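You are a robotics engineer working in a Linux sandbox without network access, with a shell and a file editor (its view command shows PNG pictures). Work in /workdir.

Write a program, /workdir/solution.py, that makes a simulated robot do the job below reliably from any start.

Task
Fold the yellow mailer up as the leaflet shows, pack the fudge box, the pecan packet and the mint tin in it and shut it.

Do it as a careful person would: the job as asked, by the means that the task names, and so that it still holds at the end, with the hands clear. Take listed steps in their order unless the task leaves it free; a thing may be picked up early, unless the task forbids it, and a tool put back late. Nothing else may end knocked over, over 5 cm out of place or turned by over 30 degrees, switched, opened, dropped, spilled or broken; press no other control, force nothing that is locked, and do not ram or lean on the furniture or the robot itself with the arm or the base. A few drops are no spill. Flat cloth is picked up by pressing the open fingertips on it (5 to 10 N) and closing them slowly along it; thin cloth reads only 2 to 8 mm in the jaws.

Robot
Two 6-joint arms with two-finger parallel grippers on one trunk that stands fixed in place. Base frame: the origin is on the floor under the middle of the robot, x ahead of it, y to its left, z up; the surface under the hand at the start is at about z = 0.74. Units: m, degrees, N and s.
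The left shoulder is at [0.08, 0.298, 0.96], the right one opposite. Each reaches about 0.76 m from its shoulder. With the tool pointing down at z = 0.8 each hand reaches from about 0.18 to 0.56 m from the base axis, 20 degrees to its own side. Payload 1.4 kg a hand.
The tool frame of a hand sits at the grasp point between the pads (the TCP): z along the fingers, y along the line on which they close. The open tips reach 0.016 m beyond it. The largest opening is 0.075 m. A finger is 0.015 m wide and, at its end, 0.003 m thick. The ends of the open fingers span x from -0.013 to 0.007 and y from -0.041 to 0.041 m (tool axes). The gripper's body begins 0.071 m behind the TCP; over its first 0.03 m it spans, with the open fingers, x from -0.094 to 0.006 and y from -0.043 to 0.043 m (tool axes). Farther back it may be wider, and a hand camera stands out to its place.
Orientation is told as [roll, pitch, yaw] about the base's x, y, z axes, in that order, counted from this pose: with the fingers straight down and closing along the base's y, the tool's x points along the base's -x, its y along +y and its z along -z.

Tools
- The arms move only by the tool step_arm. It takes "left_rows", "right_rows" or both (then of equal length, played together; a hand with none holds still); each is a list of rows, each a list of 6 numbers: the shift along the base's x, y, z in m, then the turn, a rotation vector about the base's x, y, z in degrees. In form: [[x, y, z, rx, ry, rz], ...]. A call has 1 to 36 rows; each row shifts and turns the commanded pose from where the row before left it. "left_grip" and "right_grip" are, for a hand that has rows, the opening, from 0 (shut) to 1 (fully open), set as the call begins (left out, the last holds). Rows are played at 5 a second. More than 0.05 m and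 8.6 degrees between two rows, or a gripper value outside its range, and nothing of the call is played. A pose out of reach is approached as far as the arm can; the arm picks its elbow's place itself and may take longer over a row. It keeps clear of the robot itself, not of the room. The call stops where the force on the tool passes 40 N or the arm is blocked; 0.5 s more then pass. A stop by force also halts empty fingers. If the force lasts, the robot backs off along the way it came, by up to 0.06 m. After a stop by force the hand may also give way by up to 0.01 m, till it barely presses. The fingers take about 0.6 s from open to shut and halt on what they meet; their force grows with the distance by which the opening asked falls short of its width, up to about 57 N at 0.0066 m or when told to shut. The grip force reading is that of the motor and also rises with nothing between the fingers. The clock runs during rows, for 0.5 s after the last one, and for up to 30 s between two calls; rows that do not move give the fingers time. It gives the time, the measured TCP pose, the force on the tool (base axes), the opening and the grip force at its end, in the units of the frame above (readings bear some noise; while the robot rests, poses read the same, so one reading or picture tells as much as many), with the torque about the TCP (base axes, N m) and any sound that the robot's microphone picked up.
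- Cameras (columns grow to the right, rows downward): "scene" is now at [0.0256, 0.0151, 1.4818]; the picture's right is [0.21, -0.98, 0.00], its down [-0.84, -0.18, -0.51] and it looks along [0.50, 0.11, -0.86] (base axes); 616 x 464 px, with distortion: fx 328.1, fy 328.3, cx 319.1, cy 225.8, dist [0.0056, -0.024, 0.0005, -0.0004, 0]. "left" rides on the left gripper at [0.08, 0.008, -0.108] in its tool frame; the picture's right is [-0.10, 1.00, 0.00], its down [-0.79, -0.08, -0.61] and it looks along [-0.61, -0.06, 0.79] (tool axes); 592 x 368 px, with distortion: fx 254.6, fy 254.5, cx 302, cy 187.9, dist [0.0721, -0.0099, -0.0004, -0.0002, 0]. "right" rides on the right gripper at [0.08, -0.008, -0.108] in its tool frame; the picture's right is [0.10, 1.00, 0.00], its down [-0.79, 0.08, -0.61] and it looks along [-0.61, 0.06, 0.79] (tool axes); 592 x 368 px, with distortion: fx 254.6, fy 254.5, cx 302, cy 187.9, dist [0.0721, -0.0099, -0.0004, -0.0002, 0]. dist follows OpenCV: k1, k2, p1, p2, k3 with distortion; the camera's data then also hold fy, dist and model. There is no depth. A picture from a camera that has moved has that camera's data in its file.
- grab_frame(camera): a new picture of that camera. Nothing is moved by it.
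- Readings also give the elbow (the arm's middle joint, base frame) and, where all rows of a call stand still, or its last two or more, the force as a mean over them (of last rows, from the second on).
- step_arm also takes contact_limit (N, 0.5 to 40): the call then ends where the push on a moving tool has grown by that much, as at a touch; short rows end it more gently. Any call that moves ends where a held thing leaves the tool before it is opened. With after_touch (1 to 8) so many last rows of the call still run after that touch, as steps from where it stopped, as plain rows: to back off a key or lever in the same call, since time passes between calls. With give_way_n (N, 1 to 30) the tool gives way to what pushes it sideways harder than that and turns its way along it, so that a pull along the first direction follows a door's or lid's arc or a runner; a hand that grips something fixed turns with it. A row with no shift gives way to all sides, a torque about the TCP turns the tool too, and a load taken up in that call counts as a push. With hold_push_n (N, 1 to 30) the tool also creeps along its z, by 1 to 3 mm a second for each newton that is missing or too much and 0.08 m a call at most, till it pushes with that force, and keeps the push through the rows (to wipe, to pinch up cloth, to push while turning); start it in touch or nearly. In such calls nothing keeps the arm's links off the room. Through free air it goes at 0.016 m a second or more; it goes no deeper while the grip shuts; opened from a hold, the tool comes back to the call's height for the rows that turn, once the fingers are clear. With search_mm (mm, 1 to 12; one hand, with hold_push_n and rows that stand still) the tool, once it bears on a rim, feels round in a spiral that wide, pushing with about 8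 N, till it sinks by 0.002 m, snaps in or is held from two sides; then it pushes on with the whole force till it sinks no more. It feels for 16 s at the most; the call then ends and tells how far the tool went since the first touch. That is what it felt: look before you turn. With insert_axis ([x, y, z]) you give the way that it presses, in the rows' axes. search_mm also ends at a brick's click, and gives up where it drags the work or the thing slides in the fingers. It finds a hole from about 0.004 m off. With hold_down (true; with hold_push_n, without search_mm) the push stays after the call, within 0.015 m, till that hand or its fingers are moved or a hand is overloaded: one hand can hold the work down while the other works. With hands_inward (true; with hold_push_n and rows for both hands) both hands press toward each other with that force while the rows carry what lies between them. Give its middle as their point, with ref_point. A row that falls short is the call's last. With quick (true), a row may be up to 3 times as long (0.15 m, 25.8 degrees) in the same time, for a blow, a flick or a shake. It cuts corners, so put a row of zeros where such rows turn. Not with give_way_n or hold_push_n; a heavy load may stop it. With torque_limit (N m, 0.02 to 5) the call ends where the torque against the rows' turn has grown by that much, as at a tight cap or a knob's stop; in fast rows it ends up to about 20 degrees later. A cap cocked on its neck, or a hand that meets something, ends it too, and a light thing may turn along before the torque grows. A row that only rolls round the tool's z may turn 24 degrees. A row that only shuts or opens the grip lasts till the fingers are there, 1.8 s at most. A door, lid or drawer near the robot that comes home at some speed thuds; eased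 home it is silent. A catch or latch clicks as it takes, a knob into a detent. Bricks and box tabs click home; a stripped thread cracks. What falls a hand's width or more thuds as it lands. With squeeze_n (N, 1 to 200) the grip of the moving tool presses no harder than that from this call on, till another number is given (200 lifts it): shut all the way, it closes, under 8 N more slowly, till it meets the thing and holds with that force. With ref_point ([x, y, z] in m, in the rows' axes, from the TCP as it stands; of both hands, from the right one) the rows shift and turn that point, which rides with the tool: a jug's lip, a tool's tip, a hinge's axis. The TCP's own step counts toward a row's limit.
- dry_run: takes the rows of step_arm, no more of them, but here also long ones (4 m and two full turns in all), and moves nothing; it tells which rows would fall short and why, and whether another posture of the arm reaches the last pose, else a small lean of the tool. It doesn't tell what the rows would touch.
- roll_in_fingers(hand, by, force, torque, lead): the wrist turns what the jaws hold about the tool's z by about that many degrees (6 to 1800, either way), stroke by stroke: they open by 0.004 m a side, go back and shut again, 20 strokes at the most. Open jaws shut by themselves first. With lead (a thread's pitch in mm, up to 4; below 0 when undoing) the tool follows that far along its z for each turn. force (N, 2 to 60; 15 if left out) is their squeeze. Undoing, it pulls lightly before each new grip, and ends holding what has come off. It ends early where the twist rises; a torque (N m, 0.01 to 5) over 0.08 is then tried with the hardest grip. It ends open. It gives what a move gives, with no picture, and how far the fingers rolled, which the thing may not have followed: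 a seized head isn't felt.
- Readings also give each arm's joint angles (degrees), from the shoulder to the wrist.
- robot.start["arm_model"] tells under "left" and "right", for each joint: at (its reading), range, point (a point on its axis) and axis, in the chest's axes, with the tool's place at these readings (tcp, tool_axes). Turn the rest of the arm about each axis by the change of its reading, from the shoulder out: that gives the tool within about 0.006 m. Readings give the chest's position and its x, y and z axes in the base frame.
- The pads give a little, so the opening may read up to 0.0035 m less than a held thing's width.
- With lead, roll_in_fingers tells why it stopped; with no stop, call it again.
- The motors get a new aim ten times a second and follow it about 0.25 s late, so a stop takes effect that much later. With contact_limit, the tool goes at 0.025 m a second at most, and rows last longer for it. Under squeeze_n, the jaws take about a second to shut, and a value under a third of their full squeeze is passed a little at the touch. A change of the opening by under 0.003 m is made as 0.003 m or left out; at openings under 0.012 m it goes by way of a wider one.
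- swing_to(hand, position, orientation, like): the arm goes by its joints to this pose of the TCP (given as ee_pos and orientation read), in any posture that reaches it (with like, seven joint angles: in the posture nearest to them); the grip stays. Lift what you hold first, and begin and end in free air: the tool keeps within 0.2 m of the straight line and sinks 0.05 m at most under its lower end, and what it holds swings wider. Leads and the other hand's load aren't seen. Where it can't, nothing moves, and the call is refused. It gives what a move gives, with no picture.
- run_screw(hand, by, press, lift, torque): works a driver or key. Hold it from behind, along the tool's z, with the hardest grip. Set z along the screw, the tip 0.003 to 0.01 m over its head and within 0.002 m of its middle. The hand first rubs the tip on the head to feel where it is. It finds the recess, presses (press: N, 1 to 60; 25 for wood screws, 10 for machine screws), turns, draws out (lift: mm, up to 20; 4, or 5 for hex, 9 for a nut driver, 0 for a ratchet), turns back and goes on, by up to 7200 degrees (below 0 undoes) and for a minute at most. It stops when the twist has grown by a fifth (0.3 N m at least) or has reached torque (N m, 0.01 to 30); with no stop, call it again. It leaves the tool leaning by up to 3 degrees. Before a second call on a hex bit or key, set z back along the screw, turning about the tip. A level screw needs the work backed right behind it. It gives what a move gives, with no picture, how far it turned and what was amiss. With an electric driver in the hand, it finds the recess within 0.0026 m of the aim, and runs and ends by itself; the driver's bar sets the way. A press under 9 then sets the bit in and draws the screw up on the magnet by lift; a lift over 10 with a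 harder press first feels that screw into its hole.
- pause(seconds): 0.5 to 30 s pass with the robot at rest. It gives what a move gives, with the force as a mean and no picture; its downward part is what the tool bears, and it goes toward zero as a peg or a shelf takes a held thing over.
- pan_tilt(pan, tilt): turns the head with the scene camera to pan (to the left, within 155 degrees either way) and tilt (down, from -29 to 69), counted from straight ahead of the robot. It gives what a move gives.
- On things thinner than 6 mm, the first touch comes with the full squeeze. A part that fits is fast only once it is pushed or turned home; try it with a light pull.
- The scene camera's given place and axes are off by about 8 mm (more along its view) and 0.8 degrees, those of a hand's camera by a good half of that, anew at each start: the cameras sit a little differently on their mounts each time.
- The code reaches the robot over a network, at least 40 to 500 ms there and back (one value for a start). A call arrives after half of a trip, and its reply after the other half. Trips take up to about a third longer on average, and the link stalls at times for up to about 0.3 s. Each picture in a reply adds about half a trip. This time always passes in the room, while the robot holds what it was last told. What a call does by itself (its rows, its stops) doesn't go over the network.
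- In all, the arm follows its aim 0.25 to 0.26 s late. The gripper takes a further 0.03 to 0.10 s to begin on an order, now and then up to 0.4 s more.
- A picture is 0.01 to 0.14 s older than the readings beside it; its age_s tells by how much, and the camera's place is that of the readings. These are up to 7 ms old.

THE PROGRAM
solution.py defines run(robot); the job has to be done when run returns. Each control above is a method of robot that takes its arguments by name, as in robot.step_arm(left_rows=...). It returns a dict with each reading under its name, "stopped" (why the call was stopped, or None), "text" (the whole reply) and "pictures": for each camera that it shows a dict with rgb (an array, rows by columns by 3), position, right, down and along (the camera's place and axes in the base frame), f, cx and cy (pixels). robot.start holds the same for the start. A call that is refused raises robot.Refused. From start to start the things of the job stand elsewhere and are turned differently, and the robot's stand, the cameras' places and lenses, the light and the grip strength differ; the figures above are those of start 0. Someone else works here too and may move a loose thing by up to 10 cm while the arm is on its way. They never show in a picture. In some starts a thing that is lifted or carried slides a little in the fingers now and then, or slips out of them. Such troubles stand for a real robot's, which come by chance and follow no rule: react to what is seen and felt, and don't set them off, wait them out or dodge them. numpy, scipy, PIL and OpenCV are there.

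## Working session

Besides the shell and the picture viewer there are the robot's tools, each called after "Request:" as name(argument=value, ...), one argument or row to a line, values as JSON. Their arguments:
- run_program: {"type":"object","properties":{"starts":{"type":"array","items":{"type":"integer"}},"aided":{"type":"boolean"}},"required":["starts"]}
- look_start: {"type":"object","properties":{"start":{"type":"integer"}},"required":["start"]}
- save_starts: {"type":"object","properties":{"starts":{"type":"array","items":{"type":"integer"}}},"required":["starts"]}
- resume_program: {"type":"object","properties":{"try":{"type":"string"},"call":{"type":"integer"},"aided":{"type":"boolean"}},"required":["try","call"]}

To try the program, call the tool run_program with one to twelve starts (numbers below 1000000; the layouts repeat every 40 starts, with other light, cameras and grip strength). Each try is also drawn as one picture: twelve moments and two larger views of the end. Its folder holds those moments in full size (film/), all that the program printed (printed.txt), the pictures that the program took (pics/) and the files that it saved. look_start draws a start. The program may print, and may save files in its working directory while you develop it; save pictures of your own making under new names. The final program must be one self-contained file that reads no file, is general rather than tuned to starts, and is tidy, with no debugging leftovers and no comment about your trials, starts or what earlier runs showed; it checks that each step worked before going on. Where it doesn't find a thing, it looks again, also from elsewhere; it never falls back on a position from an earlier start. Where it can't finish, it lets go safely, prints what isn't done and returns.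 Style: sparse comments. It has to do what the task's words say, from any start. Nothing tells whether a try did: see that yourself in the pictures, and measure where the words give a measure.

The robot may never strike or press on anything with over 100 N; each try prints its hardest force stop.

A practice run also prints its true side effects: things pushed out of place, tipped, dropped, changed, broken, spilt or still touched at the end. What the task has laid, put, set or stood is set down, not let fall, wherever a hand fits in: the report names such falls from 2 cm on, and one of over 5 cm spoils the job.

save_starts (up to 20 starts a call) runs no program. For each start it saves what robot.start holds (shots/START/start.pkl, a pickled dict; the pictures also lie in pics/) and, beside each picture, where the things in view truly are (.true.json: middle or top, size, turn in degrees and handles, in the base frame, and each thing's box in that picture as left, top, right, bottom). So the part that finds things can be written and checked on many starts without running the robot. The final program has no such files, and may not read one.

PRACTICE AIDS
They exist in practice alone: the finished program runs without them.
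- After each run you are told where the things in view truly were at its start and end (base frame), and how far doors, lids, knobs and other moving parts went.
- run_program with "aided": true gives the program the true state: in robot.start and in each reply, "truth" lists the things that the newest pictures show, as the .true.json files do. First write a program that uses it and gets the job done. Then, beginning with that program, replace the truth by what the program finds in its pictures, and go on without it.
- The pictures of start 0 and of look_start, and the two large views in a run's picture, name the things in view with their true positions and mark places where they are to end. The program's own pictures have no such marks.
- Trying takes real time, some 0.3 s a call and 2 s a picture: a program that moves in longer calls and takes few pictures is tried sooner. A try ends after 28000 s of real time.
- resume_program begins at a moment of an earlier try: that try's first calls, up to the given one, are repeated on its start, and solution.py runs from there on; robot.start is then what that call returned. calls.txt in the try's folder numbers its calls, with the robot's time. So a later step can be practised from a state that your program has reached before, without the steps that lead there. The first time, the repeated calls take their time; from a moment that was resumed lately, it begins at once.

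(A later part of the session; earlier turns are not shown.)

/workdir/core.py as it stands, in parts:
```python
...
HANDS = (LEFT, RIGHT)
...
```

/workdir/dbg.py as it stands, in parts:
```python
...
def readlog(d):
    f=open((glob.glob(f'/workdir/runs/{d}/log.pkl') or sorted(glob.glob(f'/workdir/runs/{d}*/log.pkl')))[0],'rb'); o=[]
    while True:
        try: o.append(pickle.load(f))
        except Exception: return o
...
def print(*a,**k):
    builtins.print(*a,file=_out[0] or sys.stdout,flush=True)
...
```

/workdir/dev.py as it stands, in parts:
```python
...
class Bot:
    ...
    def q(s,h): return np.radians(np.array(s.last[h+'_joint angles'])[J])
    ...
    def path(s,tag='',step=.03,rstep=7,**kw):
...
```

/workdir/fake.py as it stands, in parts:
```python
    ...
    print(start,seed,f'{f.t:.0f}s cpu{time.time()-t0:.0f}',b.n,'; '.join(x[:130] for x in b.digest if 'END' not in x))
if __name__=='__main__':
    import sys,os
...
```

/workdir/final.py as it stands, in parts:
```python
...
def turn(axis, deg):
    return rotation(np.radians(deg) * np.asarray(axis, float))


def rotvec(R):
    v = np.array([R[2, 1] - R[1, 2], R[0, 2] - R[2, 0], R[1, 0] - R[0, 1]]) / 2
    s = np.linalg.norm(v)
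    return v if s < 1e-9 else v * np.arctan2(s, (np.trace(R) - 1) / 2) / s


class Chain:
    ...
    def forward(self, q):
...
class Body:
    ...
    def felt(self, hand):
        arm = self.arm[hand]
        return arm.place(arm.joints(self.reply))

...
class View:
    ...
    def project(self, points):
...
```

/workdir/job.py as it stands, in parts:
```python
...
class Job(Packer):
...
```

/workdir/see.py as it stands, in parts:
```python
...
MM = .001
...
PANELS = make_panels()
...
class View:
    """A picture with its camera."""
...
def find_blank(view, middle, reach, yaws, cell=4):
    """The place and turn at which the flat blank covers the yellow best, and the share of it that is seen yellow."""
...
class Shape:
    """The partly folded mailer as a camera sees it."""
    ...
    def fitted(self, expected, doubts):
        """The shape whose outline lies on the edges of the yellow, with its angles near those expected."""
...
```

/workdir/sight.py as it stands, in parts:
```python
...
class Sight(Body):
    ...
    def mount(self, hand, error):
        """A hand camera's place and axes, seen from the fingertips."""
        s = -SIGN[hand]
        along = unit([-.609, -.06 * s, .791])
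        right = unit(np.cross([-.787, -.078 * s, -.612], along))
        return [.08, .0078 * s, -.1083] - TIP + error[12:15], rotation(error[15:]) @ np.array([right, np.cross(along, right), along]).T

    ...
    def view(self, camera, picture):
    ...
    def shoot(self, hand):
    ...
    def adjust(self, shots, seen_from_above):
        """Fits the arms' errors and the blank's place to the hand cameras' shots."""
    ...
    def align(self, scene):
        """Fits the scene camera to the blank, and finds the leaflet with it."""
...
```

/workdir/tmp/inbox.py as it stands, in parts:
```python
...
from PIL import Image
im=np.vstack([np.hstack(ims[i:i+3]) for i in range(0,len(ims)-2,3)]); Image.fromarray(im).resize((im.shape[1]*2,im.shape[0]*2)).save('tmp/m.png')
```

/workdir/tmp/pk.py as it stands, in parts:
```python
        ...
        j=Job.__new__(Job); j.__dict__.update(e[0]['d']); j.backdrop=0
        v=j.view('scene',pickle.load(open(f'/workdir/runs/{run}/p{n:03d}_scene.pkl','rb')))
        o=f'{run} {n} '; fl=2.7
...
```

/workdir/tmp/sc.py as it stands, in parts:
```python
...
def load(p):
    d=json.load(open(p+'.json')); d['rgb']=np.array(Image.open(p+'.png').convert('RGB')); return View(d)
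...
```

```bash
cd /workdir; head -2 runs/123_start2015/dbg.txt | cut -c1-200; awk '/STEP fold_ears left/,/\[221\]/' runs/123_start2015/dbg.txt | sed 's/M\[[^]]*\]//' | cut -c1-150 | head -12; echo; grep -hE "\] (low|under) [lr]\[-?2[0-9][0-9]" runs/118_start*/dbg.txt runs/123_start20[12][07]/dbg.txt | sed 's/w0.0.*t0//' | sed -E 's/ (F=|B=|rfe|lfe|lbe|rbe|lw|rw|L=)[^ ]*//g' | cut -c1-100 | paste - - | head -40; python3 - <<'E'
from dbg import *
for d in sorted(glob.glob('runs/118_start*'))+['runs/123_start2027','runs/123_start2010']:
    L=readlog(d[5:]); k=[i for i,e in enumerate(L) if e['name']=='state' and e['args']=='STEP']
    es=[e for e in L[k[-1]:] if e['name']=='step_arm'][:3]
    print(d[5:],np.round(es[0]['d']['t'][:2],3),[(round(np.degrees(e['d']['arm']['left'].q[2])),e['d']['reply']['left_joint angles'][3]) for e in es])
E
```

```text
[1] 1s STEP survey
[36] 63s SURVEY gauge [  9.93 -19.07   0.  ] [-1.37] foot [ 0.66 -0.17  0.72  0.2 ]
[191] 383s STEP fold_ears left
[193] see q0.94 err(-0.7,1.6,0.9) moved 2/1 rbe~14 B~67 |  y-83 t0 F=70 B=67 lfe=1 rfe=-1 rbe=12 L=-1 rw=-4 
[196] pinched r[63 -67 44] e[-1 -1 1] F[0 0 1] w2.4/52  |  y-83 t1 F=71 B=65 lfe=1 rfe=-1 rbe=12 L=-1 rw=-4 
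[199] see q0.96 err(-0.3,-0.5,0.2) moved 5/-0 rbe~14 B~63 |  y-89 t0 F=78 B=63 lfe=1 rfe=-1 rbe=12 L=-1 rw=-4 
[199] held r[65 -67 43] e[-1 -1 3] F[2 -2 4] w2.4/52  |  y-89 t0 F=78 B=63 lfe=1 rfe=-1 rbe=12 L=-1 rw=-4 
[205] caught l[-202 -28 6] e[6 1 -6] F[-1 -1 15] w65.6/5  |  y-89 t0 F=78 B=63 lfe=1 rfe=-1 lbe=-1 rbe=12 
[206] rolled l[-183 -34 20] e[-2 7 5] F[0 -1 11] w50.4/0  |  y-89 t0 F=78 B=63 lfe=1 rfe=-1 lbe=-1 rbe=12 
[212] caught l[-204 -28 5] e[9 1 -6] F[-2 -1 14] w66.8/9  |  y-89 t0 F=78 B=63 lfe=1 rfe=-1 lbe=-1 rbe=12 
[213] rolled l[-185 -34 20] e[0 7 5] F[-1 -2 10] w49.6/0  |  y-89 t0 F=78 B=63 lfe=1 rfe=-1 lbe=-1 rbe=12 li=2 
[219] caught l[-201 -29 6] e[5 2 -5] F[-2 -2 15] w68.4/7  |  y-89 t0 F=78 B=63 lfe=1 rfe=-1 lbe=-1 rbe=12 
[220] rolled l[-182 -34 20] e[-4 7 6] F[1 -1 11] w49.6/0  |  y-89 t0 F=78 B=63 lfe=1 rfe=-1 lbe=-1 rbe=12 lt=1 li=3 
[226] caught l[-206 -29 6] e[11 2 -7] F[-1 -1 15] w56.8/6  |  y-89 t0 F=78 B=63 lfe=1 rfe=-1 rbe=12 lt=-1 li=1 

[232] low l[-235 -18 9] e[-2 6 1] F[-1 0 1]  lt=-1 li=18 	[233] under l[-217 -16 7] e[1 4 3] F[0 0 0]  lt=2 li=21 
[281] low r[235 -18 8] e[2 6 2] F[1 0 1]  lo=41 lt=1 li=22 ri=19 	[282] under r[216 -16 8] e[0 4 2] F[1 0 0]  lo=41 lt=1 li=22 rt=2 ri=23 
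[216] low l[-236 -18 8] e[-1 6 2] F[-1 0 1]  li=18 	[217] under l[-218 -15 6] e[2 3 4] F[-3 1 -1]  lt=2 li=23 
[265] low r[234 -19 8] e[3 7 2] F[0 0 1]  lo=43 lt=1 li=21 ri=19 	[266] under r[217 -17 8] e[-1 5 2] F[1 1 0]  lo=43 lt=1 li=21 ri=20 
[203] low l[-235 -17 9] e[-2 5 1] F[0 0 0]  li=20 	[204] under l[-217 -14 8] e[1 2 2] F[-1 1 -1]  lt=2 li=24 
[252] low r[236 -16 9] e[1 4 1] F[2 0 2]  lo=42 lt=1 li=22 ri=20 	[253] under r[218 -15 7] e[-2 3 3] F[2 1 -1]  lo=42 lt=1 li=22 rt=1 ri=22 
[251] low l[-236 -18 8] e[-1 6 2] F[-1 0 0]  li=18 	[252] under l[-216 -16 7] e[0 4 3] F[-1 0 0]  lt=2 li=22 
[300] low r[236 -17 9] e[1 5 1] F[1 0 1]  lo=42 lt=1 li=21 ri=18 	[301] under r[218 -15 8] e[-2 3 2] F[0 0 0]  lo=42 lt=1 li=21 ri=18 
[197] low l[-234 -18 8] e[-3 6 2] F[-1 0 1]  li=18 	[198] under l[-216 -15 8] e[0 3 2] F[-1 0 0]  lt=2 li=21 
[253] low r[235 -17 9] e[2 5 1] F[1 0 1]  lo=38 lt=1 li=20 ri=19 	[254] under r[216 -15 8] e[0 3 2] F[0 0 -1]  lo=38 lt=1 li=20 rt=2 ri=22 
[165] low l[-235 -16 9] e[-2 4 1] F[-1 0 1]  lt=-1 li=20 	[166] under l[-216 -16 7] e[0 4 3] F[-3 1 -1]  lt=1 li=24 
[214] low r[234 -18 8] e[3 6 2] F[0 0 2]  lo=41 lt=1 li=24 rt=-1 ri=20 	[215] under r[215 -16 7] e[1 4 3] F[2 1 -1]  lo=41 lt=1 li=24 ri=22 
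[255] low l[-234 -18 8] e[-3 6 2] F[0 -1 0]  lt=-1 li=15 	[256] under l[-217 -16 8] e[1 4 2] F[-1 0 -1]  lt=2 li=20 
[304] low r[236 -16 9] e[1 4 1] F[1 1 1]  rt=-1 ri=18 	[305] under r[217 -16 8] e[-1 4 2] F[1 1 -1]  rt=1 ri=23 
[262] low l[-235 -19 8] e[-2 7 2] F[-1 -1 1]  lt=-2 li=19 	[263] under l[-216 -18 7] e[0 6 3] F[-2 0 0]  li=23 
[311] low r[234 -19 9] e[3 7 1] F[1 0 1]  lo=42 lt=1 li=27 ri=18 	[312] under r[216 -15 9] e[0 3 1] F[1 0 0]  lo=42 lt=1 li=27 rt=1 ri=20 
[203] low l[-235 -18 8] e[-2 6 2] F[-1 0 1]  li=19 	[204] under l[-218 -16 8] e[2 4 2] F[-1 1 -1]  li=22 
[252] low r[235 -18 9] e[2 6 1] F[0 0 0]  lo=41 lt=1 li=22 ri=18 	[253] under r[217 -16 8] e[-1 4 2] F[2 1 -2]  lo=41 lt=1 li=22 rt=1 ri=20 
[211] low l[-235 -19 8] e[-2 7 2] F[-1 1 1]  lt=-1 li=20 	[212] under l[-217 -17 6] e[1 5 4] F[-2 1 -2]  lt=2 li=24 
[267] low r[236 -18 8] e[1 6 2] F[0 0 2]  lo=34 lt=1 li=24 ri=20 	[268] under r[217 -16 7] e[-1 4 3] F[1 0 -1]  lo=34 lt=1 li=24 rt=1 ri=22 
[209] low l[-236 -18 9] e[-1 6 1] F[0 0 1]  li=18 rt=1 	[210] under l[-217 -15 9] e[1 3 1] F[-2 0 -1]  lt=2 li=22 rt=1 
[258] low r[235 -19 8] e[2 7 2] F[0 0 1]  lo=42 lt=1 li=20 ri=19 	[259] under r[217 -15 8] e[-1 3 2] F[2 0 -1]  lo=42 lt=1 li=20 ri=22 
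[211] low l[-234 -19 9] e[-3 7 1] F[-1 0 2]  lt=-1 li=18 	[212] under l[-217 -15 9] e[1 3 1] F[-1 1 0]  lt=1 li=22 
[267] low r[235 -18 8] e[2 6 2] F[0 0 1]  lo=38 lt=1 li=25 rt=-1 ri=14 	[268] under r[216 -14 8] e[0 2 2] F[1 1 -1]  lo=38 lt=1 li=25 rt=1 ri=20 
[257] low l[-234 -20 9] e[-3 8 1] F[-1 0 1]  li=20 	[258] under l[-216 -17 9] e[0 5 1] F[-1 -1 1]  lt=2 li=24 
[306] low r[236 -18 7] e[1 6 3] F[1 0 1]  lo=40 lt=1 li=23 ri=19 	[307] under r[218 -17 6] e[-2 5 4] F[2 1 -1]  lo=40 lt=1 li=23 ri=20 
118_start40 [0.449 0.001] [(27, 27.9), (58, 57.1), (57, 56.8)]
118_start41 [ 0.446 -0.005] [(23, 21.5), (57, 56.3), (56, 55.7)]
118_start42 [ 0.45  -0.001] [(28, 28.5), (58, 57.7), (58, 57.3)]
118_start43 [0.446 0.001] [(39, 40.8), (63, 63.2), (63, 62.1)]
118_start47 [ 0.451 -0.003] [(13, 25.6), (52, 51.9), (52, 51.0)]
118_start48 [0.423 0.031] [(91, 90.0), (99, 99.1), (83, 83.4)]
118_start49 [ 0.449 -0.   ] [(29, 33.8), (58, 58.5), (58, 57.1)]
118_start69 [ 0.45  -0.001] [(13, 19.2), (53, 53.3), (52, 51.9)]
118_start73 [ 0.446 -0.002] [(18, 21.2), (57, 56.6), (56, 55.9)]
118_start76 [ 0.446 -0.   ] [(34, 36.2), (61, 60.4), (60, 59.8)]
118_start77 [0.451 0.004] [(23, 23.2), (57, 56.0), (57, 57.0)]
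118_start78 [0.455 0.001] [(14, 22.3), (54, 52.3), (53, 52.7)]
123_start2027 [ 0.452 -0.   ] [(13, 19.0), (17, 18.9), (17, 19.6)]
123_start2010 [0.454 0.002] [(14, 22.0), (55, 55.2), (54, 54.2)]
```

```bash
cd /workdir; sed -n 28,165p sight.py; grep -h "SURVEY" runs/118_start*/dbg.txt runs/123*/dbg.txt | cut -c1-70
```

```text
class Sight(Body):
    """Keeps the mailer's frame (t, R), and fits the arms and cameras to pictures of the flat blank."""

    def __init__(self, robot):
        super().__init__(robot)
        self.start = {key: robot.start[key] for key in ('arm_model', 'chest axes', 'chest position')}
        self.error = {h: np.zeros(18) for h in HANDS}
        self.scene_error, self.backdrop = (np.zeros(3), np.eye(3)), 0
        self.angles, self.doubts = dict.fromkeys(PANELS, 0.), {}

    def mount(self, hand, error):
        """A hand camera's place and axes, seen from the fingertips."""
        s = -SIGN[hand]
        along = unit([-.609, -.06 * s, .791])
        right = unit(np.cross([-.787, -.078 * s, -.612], along))
        return [.08, .0078 * s, -.1083] - TIP + error[12:15], rotation(error[15:]) @ np.array([right, np.cross(along, right), along]).T

    def look(self, camera):
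        return self.view(camera, self.call('grab_frame', camera=camera)['pictures'][camera])

    def view(self, camera, picture):
        view = View(picture)
        if camera == 'scene':
            view.p, view.R = view.p + self.scene_error[0], self.scene_error[1] @ view.R
            view.hidden |= self.backdrop
            for hand in HANDS:
                (tip, R), elbow = self.felt(hand), np.array(self.reply[hand + '_elbow'])
                view.hide_hand(tip, R, self.reply[hand + '_grip_width'], 4)
                for limb in ((self.arm[hand].real.points[0], elbow, .075), (elbow, tip + R @ [-.04, 0, -.25], .07), (tip + R @ [-.04, 0, -.13], tip + R @ [-.06, 0, -.22], .08),
                             (tip + R @ [0, 0, -.128], tip + R @ [.083, 0, -.128], .028)):
                    view.hide_limb(*limb)
            return view
        arm = self.arm[camera]
        place, axes = self.mount(camera, np.zeros(18))
        view.q = arm.read.solve(view.p - view.R @ axes.T @ place, view.R @ axes.T, arm.joints(self.reply), .1)[0]
        view.tip, view.tool = arm.place(view.q)
        place, axes = self.mount(camera, self.error[camera])
        view.p, view.R = view.tip + view.tool @ place, view.tool @ axes
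        return view

    def note_backdrop(self, view, leaflet):
        """Keeps which pixels tell nothing of the mailer: the robot's chest, and yellow things beyond the work."""
        x, y = np.meshgrid(*map(np.arange, view.hidden.shape[::-1]))
        ground = view.on_plane(np.stack([x, y], -1), TABLE).reshape(*x.shape, 3)
        beyond = ((ground - leaflet[0]) @ unit(np.cross(leaflet[1] - leaflet[0], Z)) > .008) | (abs(ground[..., 1]) > .58)
        self.backdrop = cv2.dilate(np.uint8(beyond & (view.share > .33)), np.ones((5, 5))) | (ground[..., 0] < .21)

    def away(self, *hands):
        self.play({h: self.swing(h, np.array([.25, -SIGN[h] * .45, 1.]), turn(Y, -20) @ DOWN) for h in hands or HANDS})

    def shoot(self, hand):
        view, width = self.look(hand), self.reply[hand + '_grip_width']
        corners = [np.array([.0065, s * (width / 2 + .001), 0]) for s in ((-1, 1) if width > .01 else (0,))]
        tips = [(corner, view.apex(view.project(view.tip + view.tool @ corner))) for corner in corners]
        view.hide_hand(view.tip, view.tool, width)
        t, yaw, _ = find_blank(view, self.t, 48, self.yaw() + np.arange(-8, 9, 2))
        R = turn(Z, yaw)
        if place_camera(view, t, R) >= 80:
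            return dict(hand=hand, q=view.q, p=R.T @ (view.p - t), R=R.T @ view.R, lens=(view.K, view.dist), tips=[tip for tip in tips if tip[1] is not None])

    def yaw(self):
        return np.degrees(np.arctan2(self.R[1, 0], self.R[0, 0]))

    def adjust(self, shots, seen_from_above):
        """Fits the arms' errors and the blank's place to the hand cameras' shots."""
        spread = np.r_[[.035] * 6, [.003] * 3, [.009] * 3, [.007] * 3, [.008] * 3]
        lens = View.__new__(View)

        def unpack(x):
            return dict(zip(HANDS, x[:36].reshape(2, 18) * spread)), seen_from_above.t + np.r_[.02 * x[36:38], 0], turn(Z, seen_from_above.yaw + 3 * x[38])

        def residuals(x):
            errors, t, R = unpack(x)
            chains, parts = {h: Chain(self.start, h, errors[h][:12]) for h in HANDS}, [x / 1.5]
            for shot in shots:
                tip, tool = chains[shot['hand']].forward(shot['q'])[:2]
                (lens.p, lens.R), (lens.K, lens.dist) = self.mount(shot['hand'], errors[shot['hand']]), shot['lens']
                seen = R @ shot['R'] @ lens.R.T
                parts += [(t + R @ shot['p'] - seen @ lens.p - tip) / .002, rotvec(seen @ tool.T) / .008]
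                parts += [(lens.project(corner) - pixel) / .7 for corner, pixel in shot['tips']]
            return np.concatenate(parts)
        self.error, self.t, self.R = unpack(least_squares(residuals, np.zeros(39), 5))
        for h in HANDS:
            self.arm[h].real = Chain(self.start, h, self.error[h][:12])

    def survey(self):
        """Finds the flat blank and the leaflet from above, then fits both arms and all cameras to the blank."""
        self.away()
        scene = self.look('scene')
        t, yaw, share = find_blank(scene, (.42, 0), 320, range(0, 360, 4))
        if share < .65:
            raise Trouble('the flat mailer is not in sight')
        blank, shots = Shape(scene, t, yaw, self.angles).fitted(self.angles, {}), []
        self.t, self.R = blank.t, turn(Z, blank.yaw)
        self.align(scene)
        for hand in HANDS:
            s = -SIGN[hand]
            for elevation, azimuth, camera, distance in VANTAGES:
                for pull in (0, .04, .08, .12):
                    target = self.t + self.R @ [0, .02, 0] + pull * unit((self.arm[hand].real.points[0] - self.t) * [1, 1, 0])
                    try:
                        self.play({hand: self.swing(hand, *vantage(target, slope(elevation, s * azimuth), slope(0, s * camera), distance))}, 3, **{hand + '_grip': 1})
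                    except OutOfReach:
                        continue
                    shot = self.shoot(hand)
                    if apart(find_mailer(self.look('scene'), blank.t, blank.yaw, self.angles, {})[0], blank.t, blank.yaw) > 12:
                        raise Moved('the mailer has moved')
                    if shot:
                        shots.append(shot)
                        self.adjust(shots, blank)
                    break
            self.away(hand)
            if sum(shot['hand'] == hand for shot in shots) < 2:
                raise Trouble(f'the {hand} camera does not see the mailer')
        scene = self.look('scene')
        if apart(find_mailer(scene, blank.t, blank.yaw, self.angles, {})[0], blank.t, blank.yaw) > 4:
            raise Moved('the mailer has moved')
        self.align(scene)
        self.surveyed()

    def align(self, scene):
        """Fits the scene camera to the blank, and finds the leaflet with it."""
        place_camera(scene, self.t, self.R, (.01, .025))
        self.scene_error = scene.p - scene.told[0], scene.R @ scene.told[1].T
        score, foot = find_leaflet(scene)
        if score < .8:
            raise Trouble('the leaflet is not in sight')
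        self.foot, self.edge = foot, foot[:, 0].mean() - .46
        self.note_backdrop(scene, foot)

    def expect(self, panel, angle, doubt=3):
        self.angles[panel], self.doubts[panel] = angle, doubt

    def glance(self):
        shape, share = find_mailer(self.look('scene'), self.t, self.yaw(), self.angles, self.doubts)
        self.seen(shape, share)
        return shape, share

[36] 62s SURVEY gauge [8.97 9.24 0.  ] [1.37] foot [0.74 0.05 0.69 0.4
[36] 68s SURVEY gauge [-10.81  -4.89   0.  ] [-0.22] foot [ 0.76 -0.03
[36] 62s SURVEY gauge [-15.83  -9.37   0.  ] [-1.93] foot [ 0.69 -0.02
[36] 66s SURVEY gauge [  1.38 -13.66   0.  ] [-1.68] foot [ 0.78 -0.06
[36] 65s SURVEY gauge [-3.15  5.36  0.  ] [0.43] foot [ 0.8  -0.13  0.
[36] 66s SURVEY gauge [11.71 -1.8   0.  ] [-0.26] foot [ 0.65 -0.22  0
[36] 79s SURVEY gauge [ 0.97 -4.48  0.  ] [-0.16] foot [ 0.71 -0.16  0
[36] 64s SURVEY gauge [1.73 2.24 0.  ] [0.98] foot [ 0.6  -0.28  0.64 
[37] 72s SURVEY gauge [ 5.88 -1.59  0.  ] [-0.64] foot [ 0.71 -0.2   0
[36] 62s SURVEY gauge [-6.93 -1.2   0.  ] [0.54] foot [ 0.73 -0.2   0.
[36] 71s SURVEY gauge [  4.41 -13.98   0.  ] [-2.59] foot [ 0.71 -0.21
[36] 66s SURVEY gauge [  5.44 -10.49   0.  ] [-1.68] foot [ 0.69 -0.31
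[36] 60s SURVEY gauge [ 2.24 -4.33  0.  ] [-1.08] foot [ 0.76 -0.11  0
[36] 63s SURVEY gauge [  9.93 -19.07   0.  ] [-1.37] foot [ 0.66 -0.17
[36] 62s SURVEY gauge [ 11.52 -11.59   0.  ] [-1.53] foot [ 0.69 -0.34
```

```bash
cd /workdir; cat > tmp/tips.py <<'E'
import sys; sys.path.insert(0,'/workdir')
from dbg import *
from job import *
from PIL import Image
run=sys.argv[1]; L=readlog(run); ims=[]
for n in map(int,sys.argv[2:]):
    e=[e for e in L if e['n']==n][-1]
    j=Job.__new__(Job); j.__dict__.update(e['d']); j.backdrop=pickle.load(open(f'runs/{run}/backdrop.pkl','rb'))
    p=pickle.load(open(f'runs/{run}/p{n:03d}_scene.pkl','rb')); v=j.view('scene',p)
    for h in HANDS:
        tip,R=j.felt(h); c=v.project(tip)
        if not(40<c[0]<576) or (tip[2]>.95): continue
        S=8; x0,y0=int(c[0])-28,int(c[1])-28
        im=cv2.resize(p['rgb'][y0:y0+56,x0:x0+56],None,fx=S,fy=S,interpolation=cv2.INTER_CUBIC)
        for pt in (tip,tip-.03*R[:,2]):
            u=((v.project(pt)-(x0,y0)+.5)*S).astype(int); cv2.circle(im,tuple(map(int,u)),4,(255,0,0),-1)
        cv2.putText(im,f'{n} {h}',(5,15),0,.5,(0,255,0)); ims.append(im)
ims+= [0*ims[0]]*(-len(ims)%4)
Image.fromarray(np.vstack([np.hstack(ims[i:i+4]) for i in range(0,len(ims),4)])).save('tmp/m.png')
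E
ls runs/123_start2015/*.pkl | sed 's/.*\///' | tr '\n' ' '; python3 tmp/tips.py 123_start2015 256 263 304 311
```

```text
backdrop.pkl log.pkl p003_scene.pkl p005_left.pkl p006_scene.pkl p008_left.pkl p009_scene.pkl p011_left.pkl p012_scene.pkl p014_left.pkl p015_scene.pkl p017_left.pkl p018_scene.pkl p021_right.pkl p022_scene.pkl p024_right.pkl p025_scene.pkl p027_right.pkl p028_scene.pkl p030_right.pkl p031_scene.pkl p033_right.pkl p034_scene.pkl p036_scene.pkl p037_scene.pkl p038_scene.pkl p042_right.pkl p054_scene.pkl p057_scene.pkl p093_scene.pkl p095_scene.pkl p106_scene.pkl p108_scene.pkl p117_scene.pkl p120_scene.pkl p142_scene.pkl p144_scene.pkl p156_scene.pkl p158_scene.pkl p167_scene.pkl p169_scene.pkl p178_scene.pkl p180_scene.pkl p191_scene.pkl p193_scene.pkl p199_scene.pkl p249_scene.pkl p256_scene.pkl p263_scene.pkl p275_scene.pkl p277_scene.pkl p283_scene.pkl p298_scene.pkl p305_scene.pkl p312_scene.pkl p319_scene.pkl p329_scene.pkl p340_scene.pkl p360_scene.pkl p361_scene.pkl p379_scene.pkl p380_scene.pkl p398_scene.pkl p399_scene.pkl p417_scene.pkl p418_scene.pkl p436_scene.pkl Traceback (most recent call last):
  File "/workdir/tmp/tips.py", line 9, in <module>
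    p=pickle.load(open(f'runs/{run}/p{n:03d}_scene.pkl','rb')); v=j.view('scene',p)
                  ~~~~^^^^^^^^^^^^^^^^^^^^^^^^^^^^^^^^^^^^^^^
FileNotFoundError: [Errno 2] No such file or directory: 'runs/123_start2015/p304_scene.pkl'
```

```bash
cd /workdir; python3 tmp/tips.py 123_start2015 256 263 305 312; cp tmp/m.png tmp/m1.png; python3 tmp/tips.py 123_start2010 201 208 257 264;  python3 -c "
from PIL import Image
a,b=Image.open('tmp/m1.png'),Image.open('tmp/m.png'); M=Image.new('RGB',(a.width,a.height*2//2+0)); print(a.size,b.size)
M=a; M.save('tmp/m.png')"; python3 - <<'E'
from dbg import *
for d in ['123_start2015','123_start2010','123_start2027']:
    e=[e for e in readlog(d) if e['n']==36][-1]['d']
    for h in HANDS: x=e['error'][h]; print(d,h,np.degrees(x[:6]).round(1),(x[6:9]*1e3).round(1),np.degrees(x[9:12]).round(1),(x[12:15]*1e3).round(1),np.degrees(x[15:]).round(1))
E
```

```text
(1792, 896) (1792, 896)
123_start2015 left [ 3.7  0.7 -4.2 -0.3  1.2  1.1] [-1.1  7.6 -2.3] [ 1.6 -0.2 -0.2] [-8.7  1.3  9. ] [-0.5  0.1 -0.2]
123_start2015 right [-2.4 -0.6  0.7  2.2  1.   4.5] [ 1.  -6.8 -0. ] [-0.2  0.  -0.1] [-2.7  2.7  1.4] [-0.2 -0.3 -0.2]
123_start2010 left [ 0.1 -0.5  0.  -0.6 -1.1 -4.1] [-0.4 -0.6  3.2] [ 0.2  0.4 -0. ] [-3.6 -6.1  2.9] [-0.1 -0.5  0. ]
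123_start2010 right [-1.1 -0.8  0.8  1.  -0.5 -0.8] [0.4 0.8 0.1] [-0.5 -0.1 -0.1] [-2.4  2.3  0.9] [ 0.   0.2 -0.5]
123_start2027 left [ 0.3 -1.2  1.1 -5.1 -3.3 -1.4] [-0.6 -0.4  0.2] [ 0.3 -0.2 -0. ] [-12.2  -0.7   7.7] [0.7 0.3 0.1]
123_start2027 right [-1.4 -0.9  0.3 -0.6  0.6 -0.9] [ 0.4  0.4 -0.8] [-0.4  0.  -0.1] [-2.5  0.4  4.4] [ 0.5 -0.1 -0.3]
```

View /workdir/tmp/m.png

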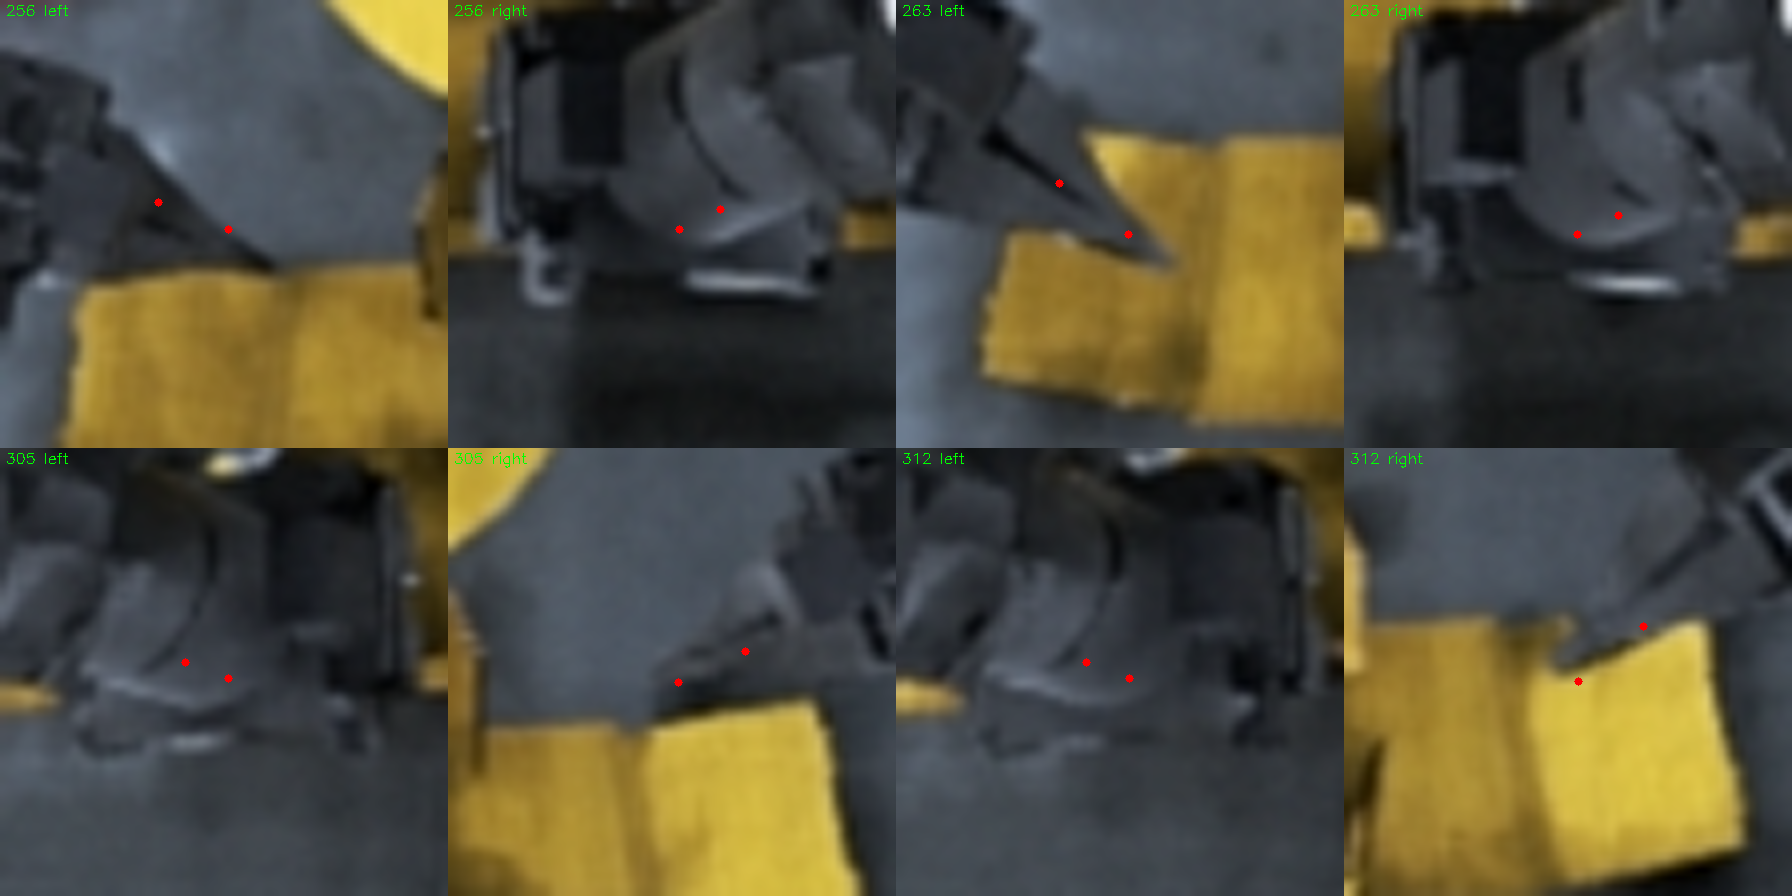

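```bash
cd /workdir; cat > tmp/resurvey.py <<'E'
import sys; sys.path.insert(0,'/workdir')
from dbg import *
from job import *
import sight
def replay(run,cls=Job):
    L=readlog(run); calls=[e for e in L if e['name']=='grab_frame']
    j=cls.__new__(cls); j.__dict__.update(calls[0]['d']); j.backdrop=0
    def pic(e): return pickle.load(open(f"/workdir/runs/{run}/p{e['n']:03d}_{e['args']['camera']}.pkl",'rb'))
    scene=j.view('scene',pic(calls[0]))
    t,yaw,share=find_blank(scene,(.42,0),320,range(0,360,4))
    blank=Shape(scene,t,yaw,j.angles).fitted(j.angles,{}); j.t,j.R=blank.t,turn(Z,blank.yaw); j.align(scene)
    end=[e for e in L if e['name']=='state' and str(e['args']).startswith('SURVEY')][0]['n']
    shots=[]
    for e in calls:
        h=e['args']['camera']
        if e['n']>end or h=='scene': continue
        j.reply=e['d']['reply']; box=[]
        j.look=lambda c:(box.append(j.view(c,pic(e))),box[0])[1]
        s=j.shoot(h)
        if s: s['n']=e['n']; s['view']=box[0]; shots.append(s); j.adjust(shots,blank)
    del j.look
    return j,shots,blank
def resid(j,shots):
    out=[]
    for s in shots:
        tip,tool=j.arm[s['hand']].real.forward(s['q'])[:2]; lens=View.__new__(View)
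        (lens.p,lens.R),(lens.K,lens.dist)=j.mount(s['hand'],j.error[s['hand']]),s['lens']
        seen=j.R@s['R']@lens.R.T
        out.append((s['n'],s['hand'],(j.t+j.R@s['p']-seen@lens.p-tip)*1e3,np.degrees(rotvec(seen@tool.T)),[(lens.project(c)-p).round(1) for c,p in s['tips']]))
    return out
if __name__=='__main__':
  for run in sys.argv[1:]:
    j,shots,blank=replay(run); print(run)
    for n,h,a,b,c in resid(j,shots): print(' ',n,h,a.round(1),b.round(1),*c)
    v=[s['view'] for s in shots]
    ims=[]
    for s in shots:
        im=s['view'].rgb.copy(); w=s['view']; w.p,w.R=j.t+j.R@s['p'],j.R@s['R']
        for name,P in PANELS.items(): cv2.polylines(im,[np.int32(w.project(j.t+MM*(P[3]+[0,0,2.7])@j.R.T)*16)],True,(255,0,0),1,shift=4)
        for c,p in s['tips']: cv2.circle(im,tuple(np.int32(p)),3,(0,255,0))
        cv2.putText(im,str(s['n']),(5,15),0,.5,(0,255,0)); ims.append(im)
    ims+=[0*ims[0]]*(-len(ims)%3)
    if run==sys.argv[1]: cv2.imwrite('tmp/m.png',np.vstack([np.hstack(ims[i:i+3]) for i in range(0,len(ims),3)])[...,::-1])
E
python3 tmp/resurvey.py 123_start2015 123_start2010 2>&1 | tail -24; grep -n "def place_camera" -A28 see.py | cut -d- -f2-; grep -n "def edge_points\|def edges" -A30 see.py | cut -d- -f2-; grep -n "^VANTAGES" -A2 sight.py
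```

```text
123_start2015
  5 left [3.2 4.9 7.5] [ 0.7  0.5 -1.5] [-0.4  0.5]
  8 left [-1.  -0.3 -1.5] [-0.3 -0.3  0.2] [ 0.1 -0.1] [-0. -0.]
  11 left [-4.3 -3.1 -1.8] [ 0.1 -1.   0.5] [0.1 0.1] [-0.  -0.2]
  14 left [-0.1 -3.3 -1.9] [ 0.  -0.2  0. ] [-0.1 -0.1] [ 0.  -0.2]
  17 left [14.6  4.3  3.6] [-0.3  0.2 -4. ] [ 0.1 -0. ]
  21 right [-1.2 -1.3  1. ] [-0.   0.   0.2] [0.2 0.1] [-10.1  11.6]
  24 right [-0.1 -1.3 -0.2] [ 0.3  0.  -0.1] [0. 0.] [ 0.  -0.2]
  27 right [-1.8  1.1 -1.4] [ 0.1 -0.4 -0.3] [0.1 0.1] [-29.6  12.2]
  30 right [3.  0.8 0.2] [ 0.1  0.2 -0.1] [-0.1 -0.2] [ 0.1 -0.5]
  33 right [ 1.  -0.3  0.3] [-0.3  0.2  0.4] [0.1 0.4]
123_start2010
  5 left [-1.1 -0.3 -0.9] [-0.  -0.2 -0.1] [-0.1  0.2]
  8 left [0.2 0.4 0.1] [-0.1  0.2  0.4] [0.2 0.1] [-0.1 -0.1]
  11 left [-3.3 -1.   2.2] [0.2 0.4 0. ] [0.  0.1] [-0.1  0. ]
  14 left [3.3 0.3 0.1] [ 0.1  0.3 -0. ] [ 0.  -0.2] [ 0.1 -0.2]
  17 left [ 0.8  0.5 -0.6] [ 0.1 -0.5 -0.1] [-0.2  0.2]
  21 right [-1.4  1.   0.1] [-0.1 -0.1  0.1]
  24 right [-0.1 -0.9 -0.1] [ 0.1  0.2 -0.3] [0.3 0.1] [ 0.1 -0.1]
  27 right [-0.5  0.4 -1. ] [ 0.  0. -0.] [0.2 0.2] [-0.2 -0.2]
  30 right [2.8 0.4 0.5] [-0.2  0.   0. ] [ 0.2 -0. ] [-0.   0.1]
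  33 right [-0.1 -0.8  0.5] [-0.  -0.2  0.1] [-4.1 12.9]
199:def place_camera(view, t, R, spread=(.02, .05)):
    """Moves the camera to where it sees the flat blank as pictured; tells how much of the outline fits."""
    points, along, out = OUTLINE @ R.T
    points = t + MM * (points + 2 * HALF * Z)
    p, axes, x = view.p, view.R, np.zeros(6)

    def residuals(x):
        view.p, view.R = p + spread[0] * x[:3], rotation(spread[1] * x[3:]) @ axes
        return np.r_[((view.project(points) - edge) * across * np.sqrt(np.minimum(scale, 1))).sum(1)[found] / max(.5, reach / 4), x]
    for reach in (20, 20, 12, 8, 4, 3):
        pixels, across, scale = outward(view, points, along, out)
        edge, found = match_edge(view, pixels, across, reach)
        x = least_squares(residuals, x)
        misfit = residuals(x)[:-6]
    return int((abs(misfit) < 2.5).sum())


class Shape:
    """The partly folded mailer as a camera sees it."""

    def __init__(self, view, t, yaw, angles):
        self.view, self.t, self.yaw, self.angles = view, t, yaw, angles
        self.faces, R = {}, turn(Z, yaw)
        for name, (axes, origin) in fold(angles).items():
            axes, origin = R @ axes, t + MM * R @ origin
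            self.faces[name] = axes, origin + MM * HALF * axes[:, 2] * np.sign((view.p - origin) @ axes[:, 2])

    def changed(self, shift=0, yaw=0, angles={}):
        return Shape(self.view, self.t + shift, self.yaw + yaw, {**self.angles, **angles})
3:VANTAGES = (55, 90, 180, .13), (75, 150, 120, .1), (55, 135, 230, .11), (70, 110, 70, .11), (40, 80, 170, .14)
4-
5-
```

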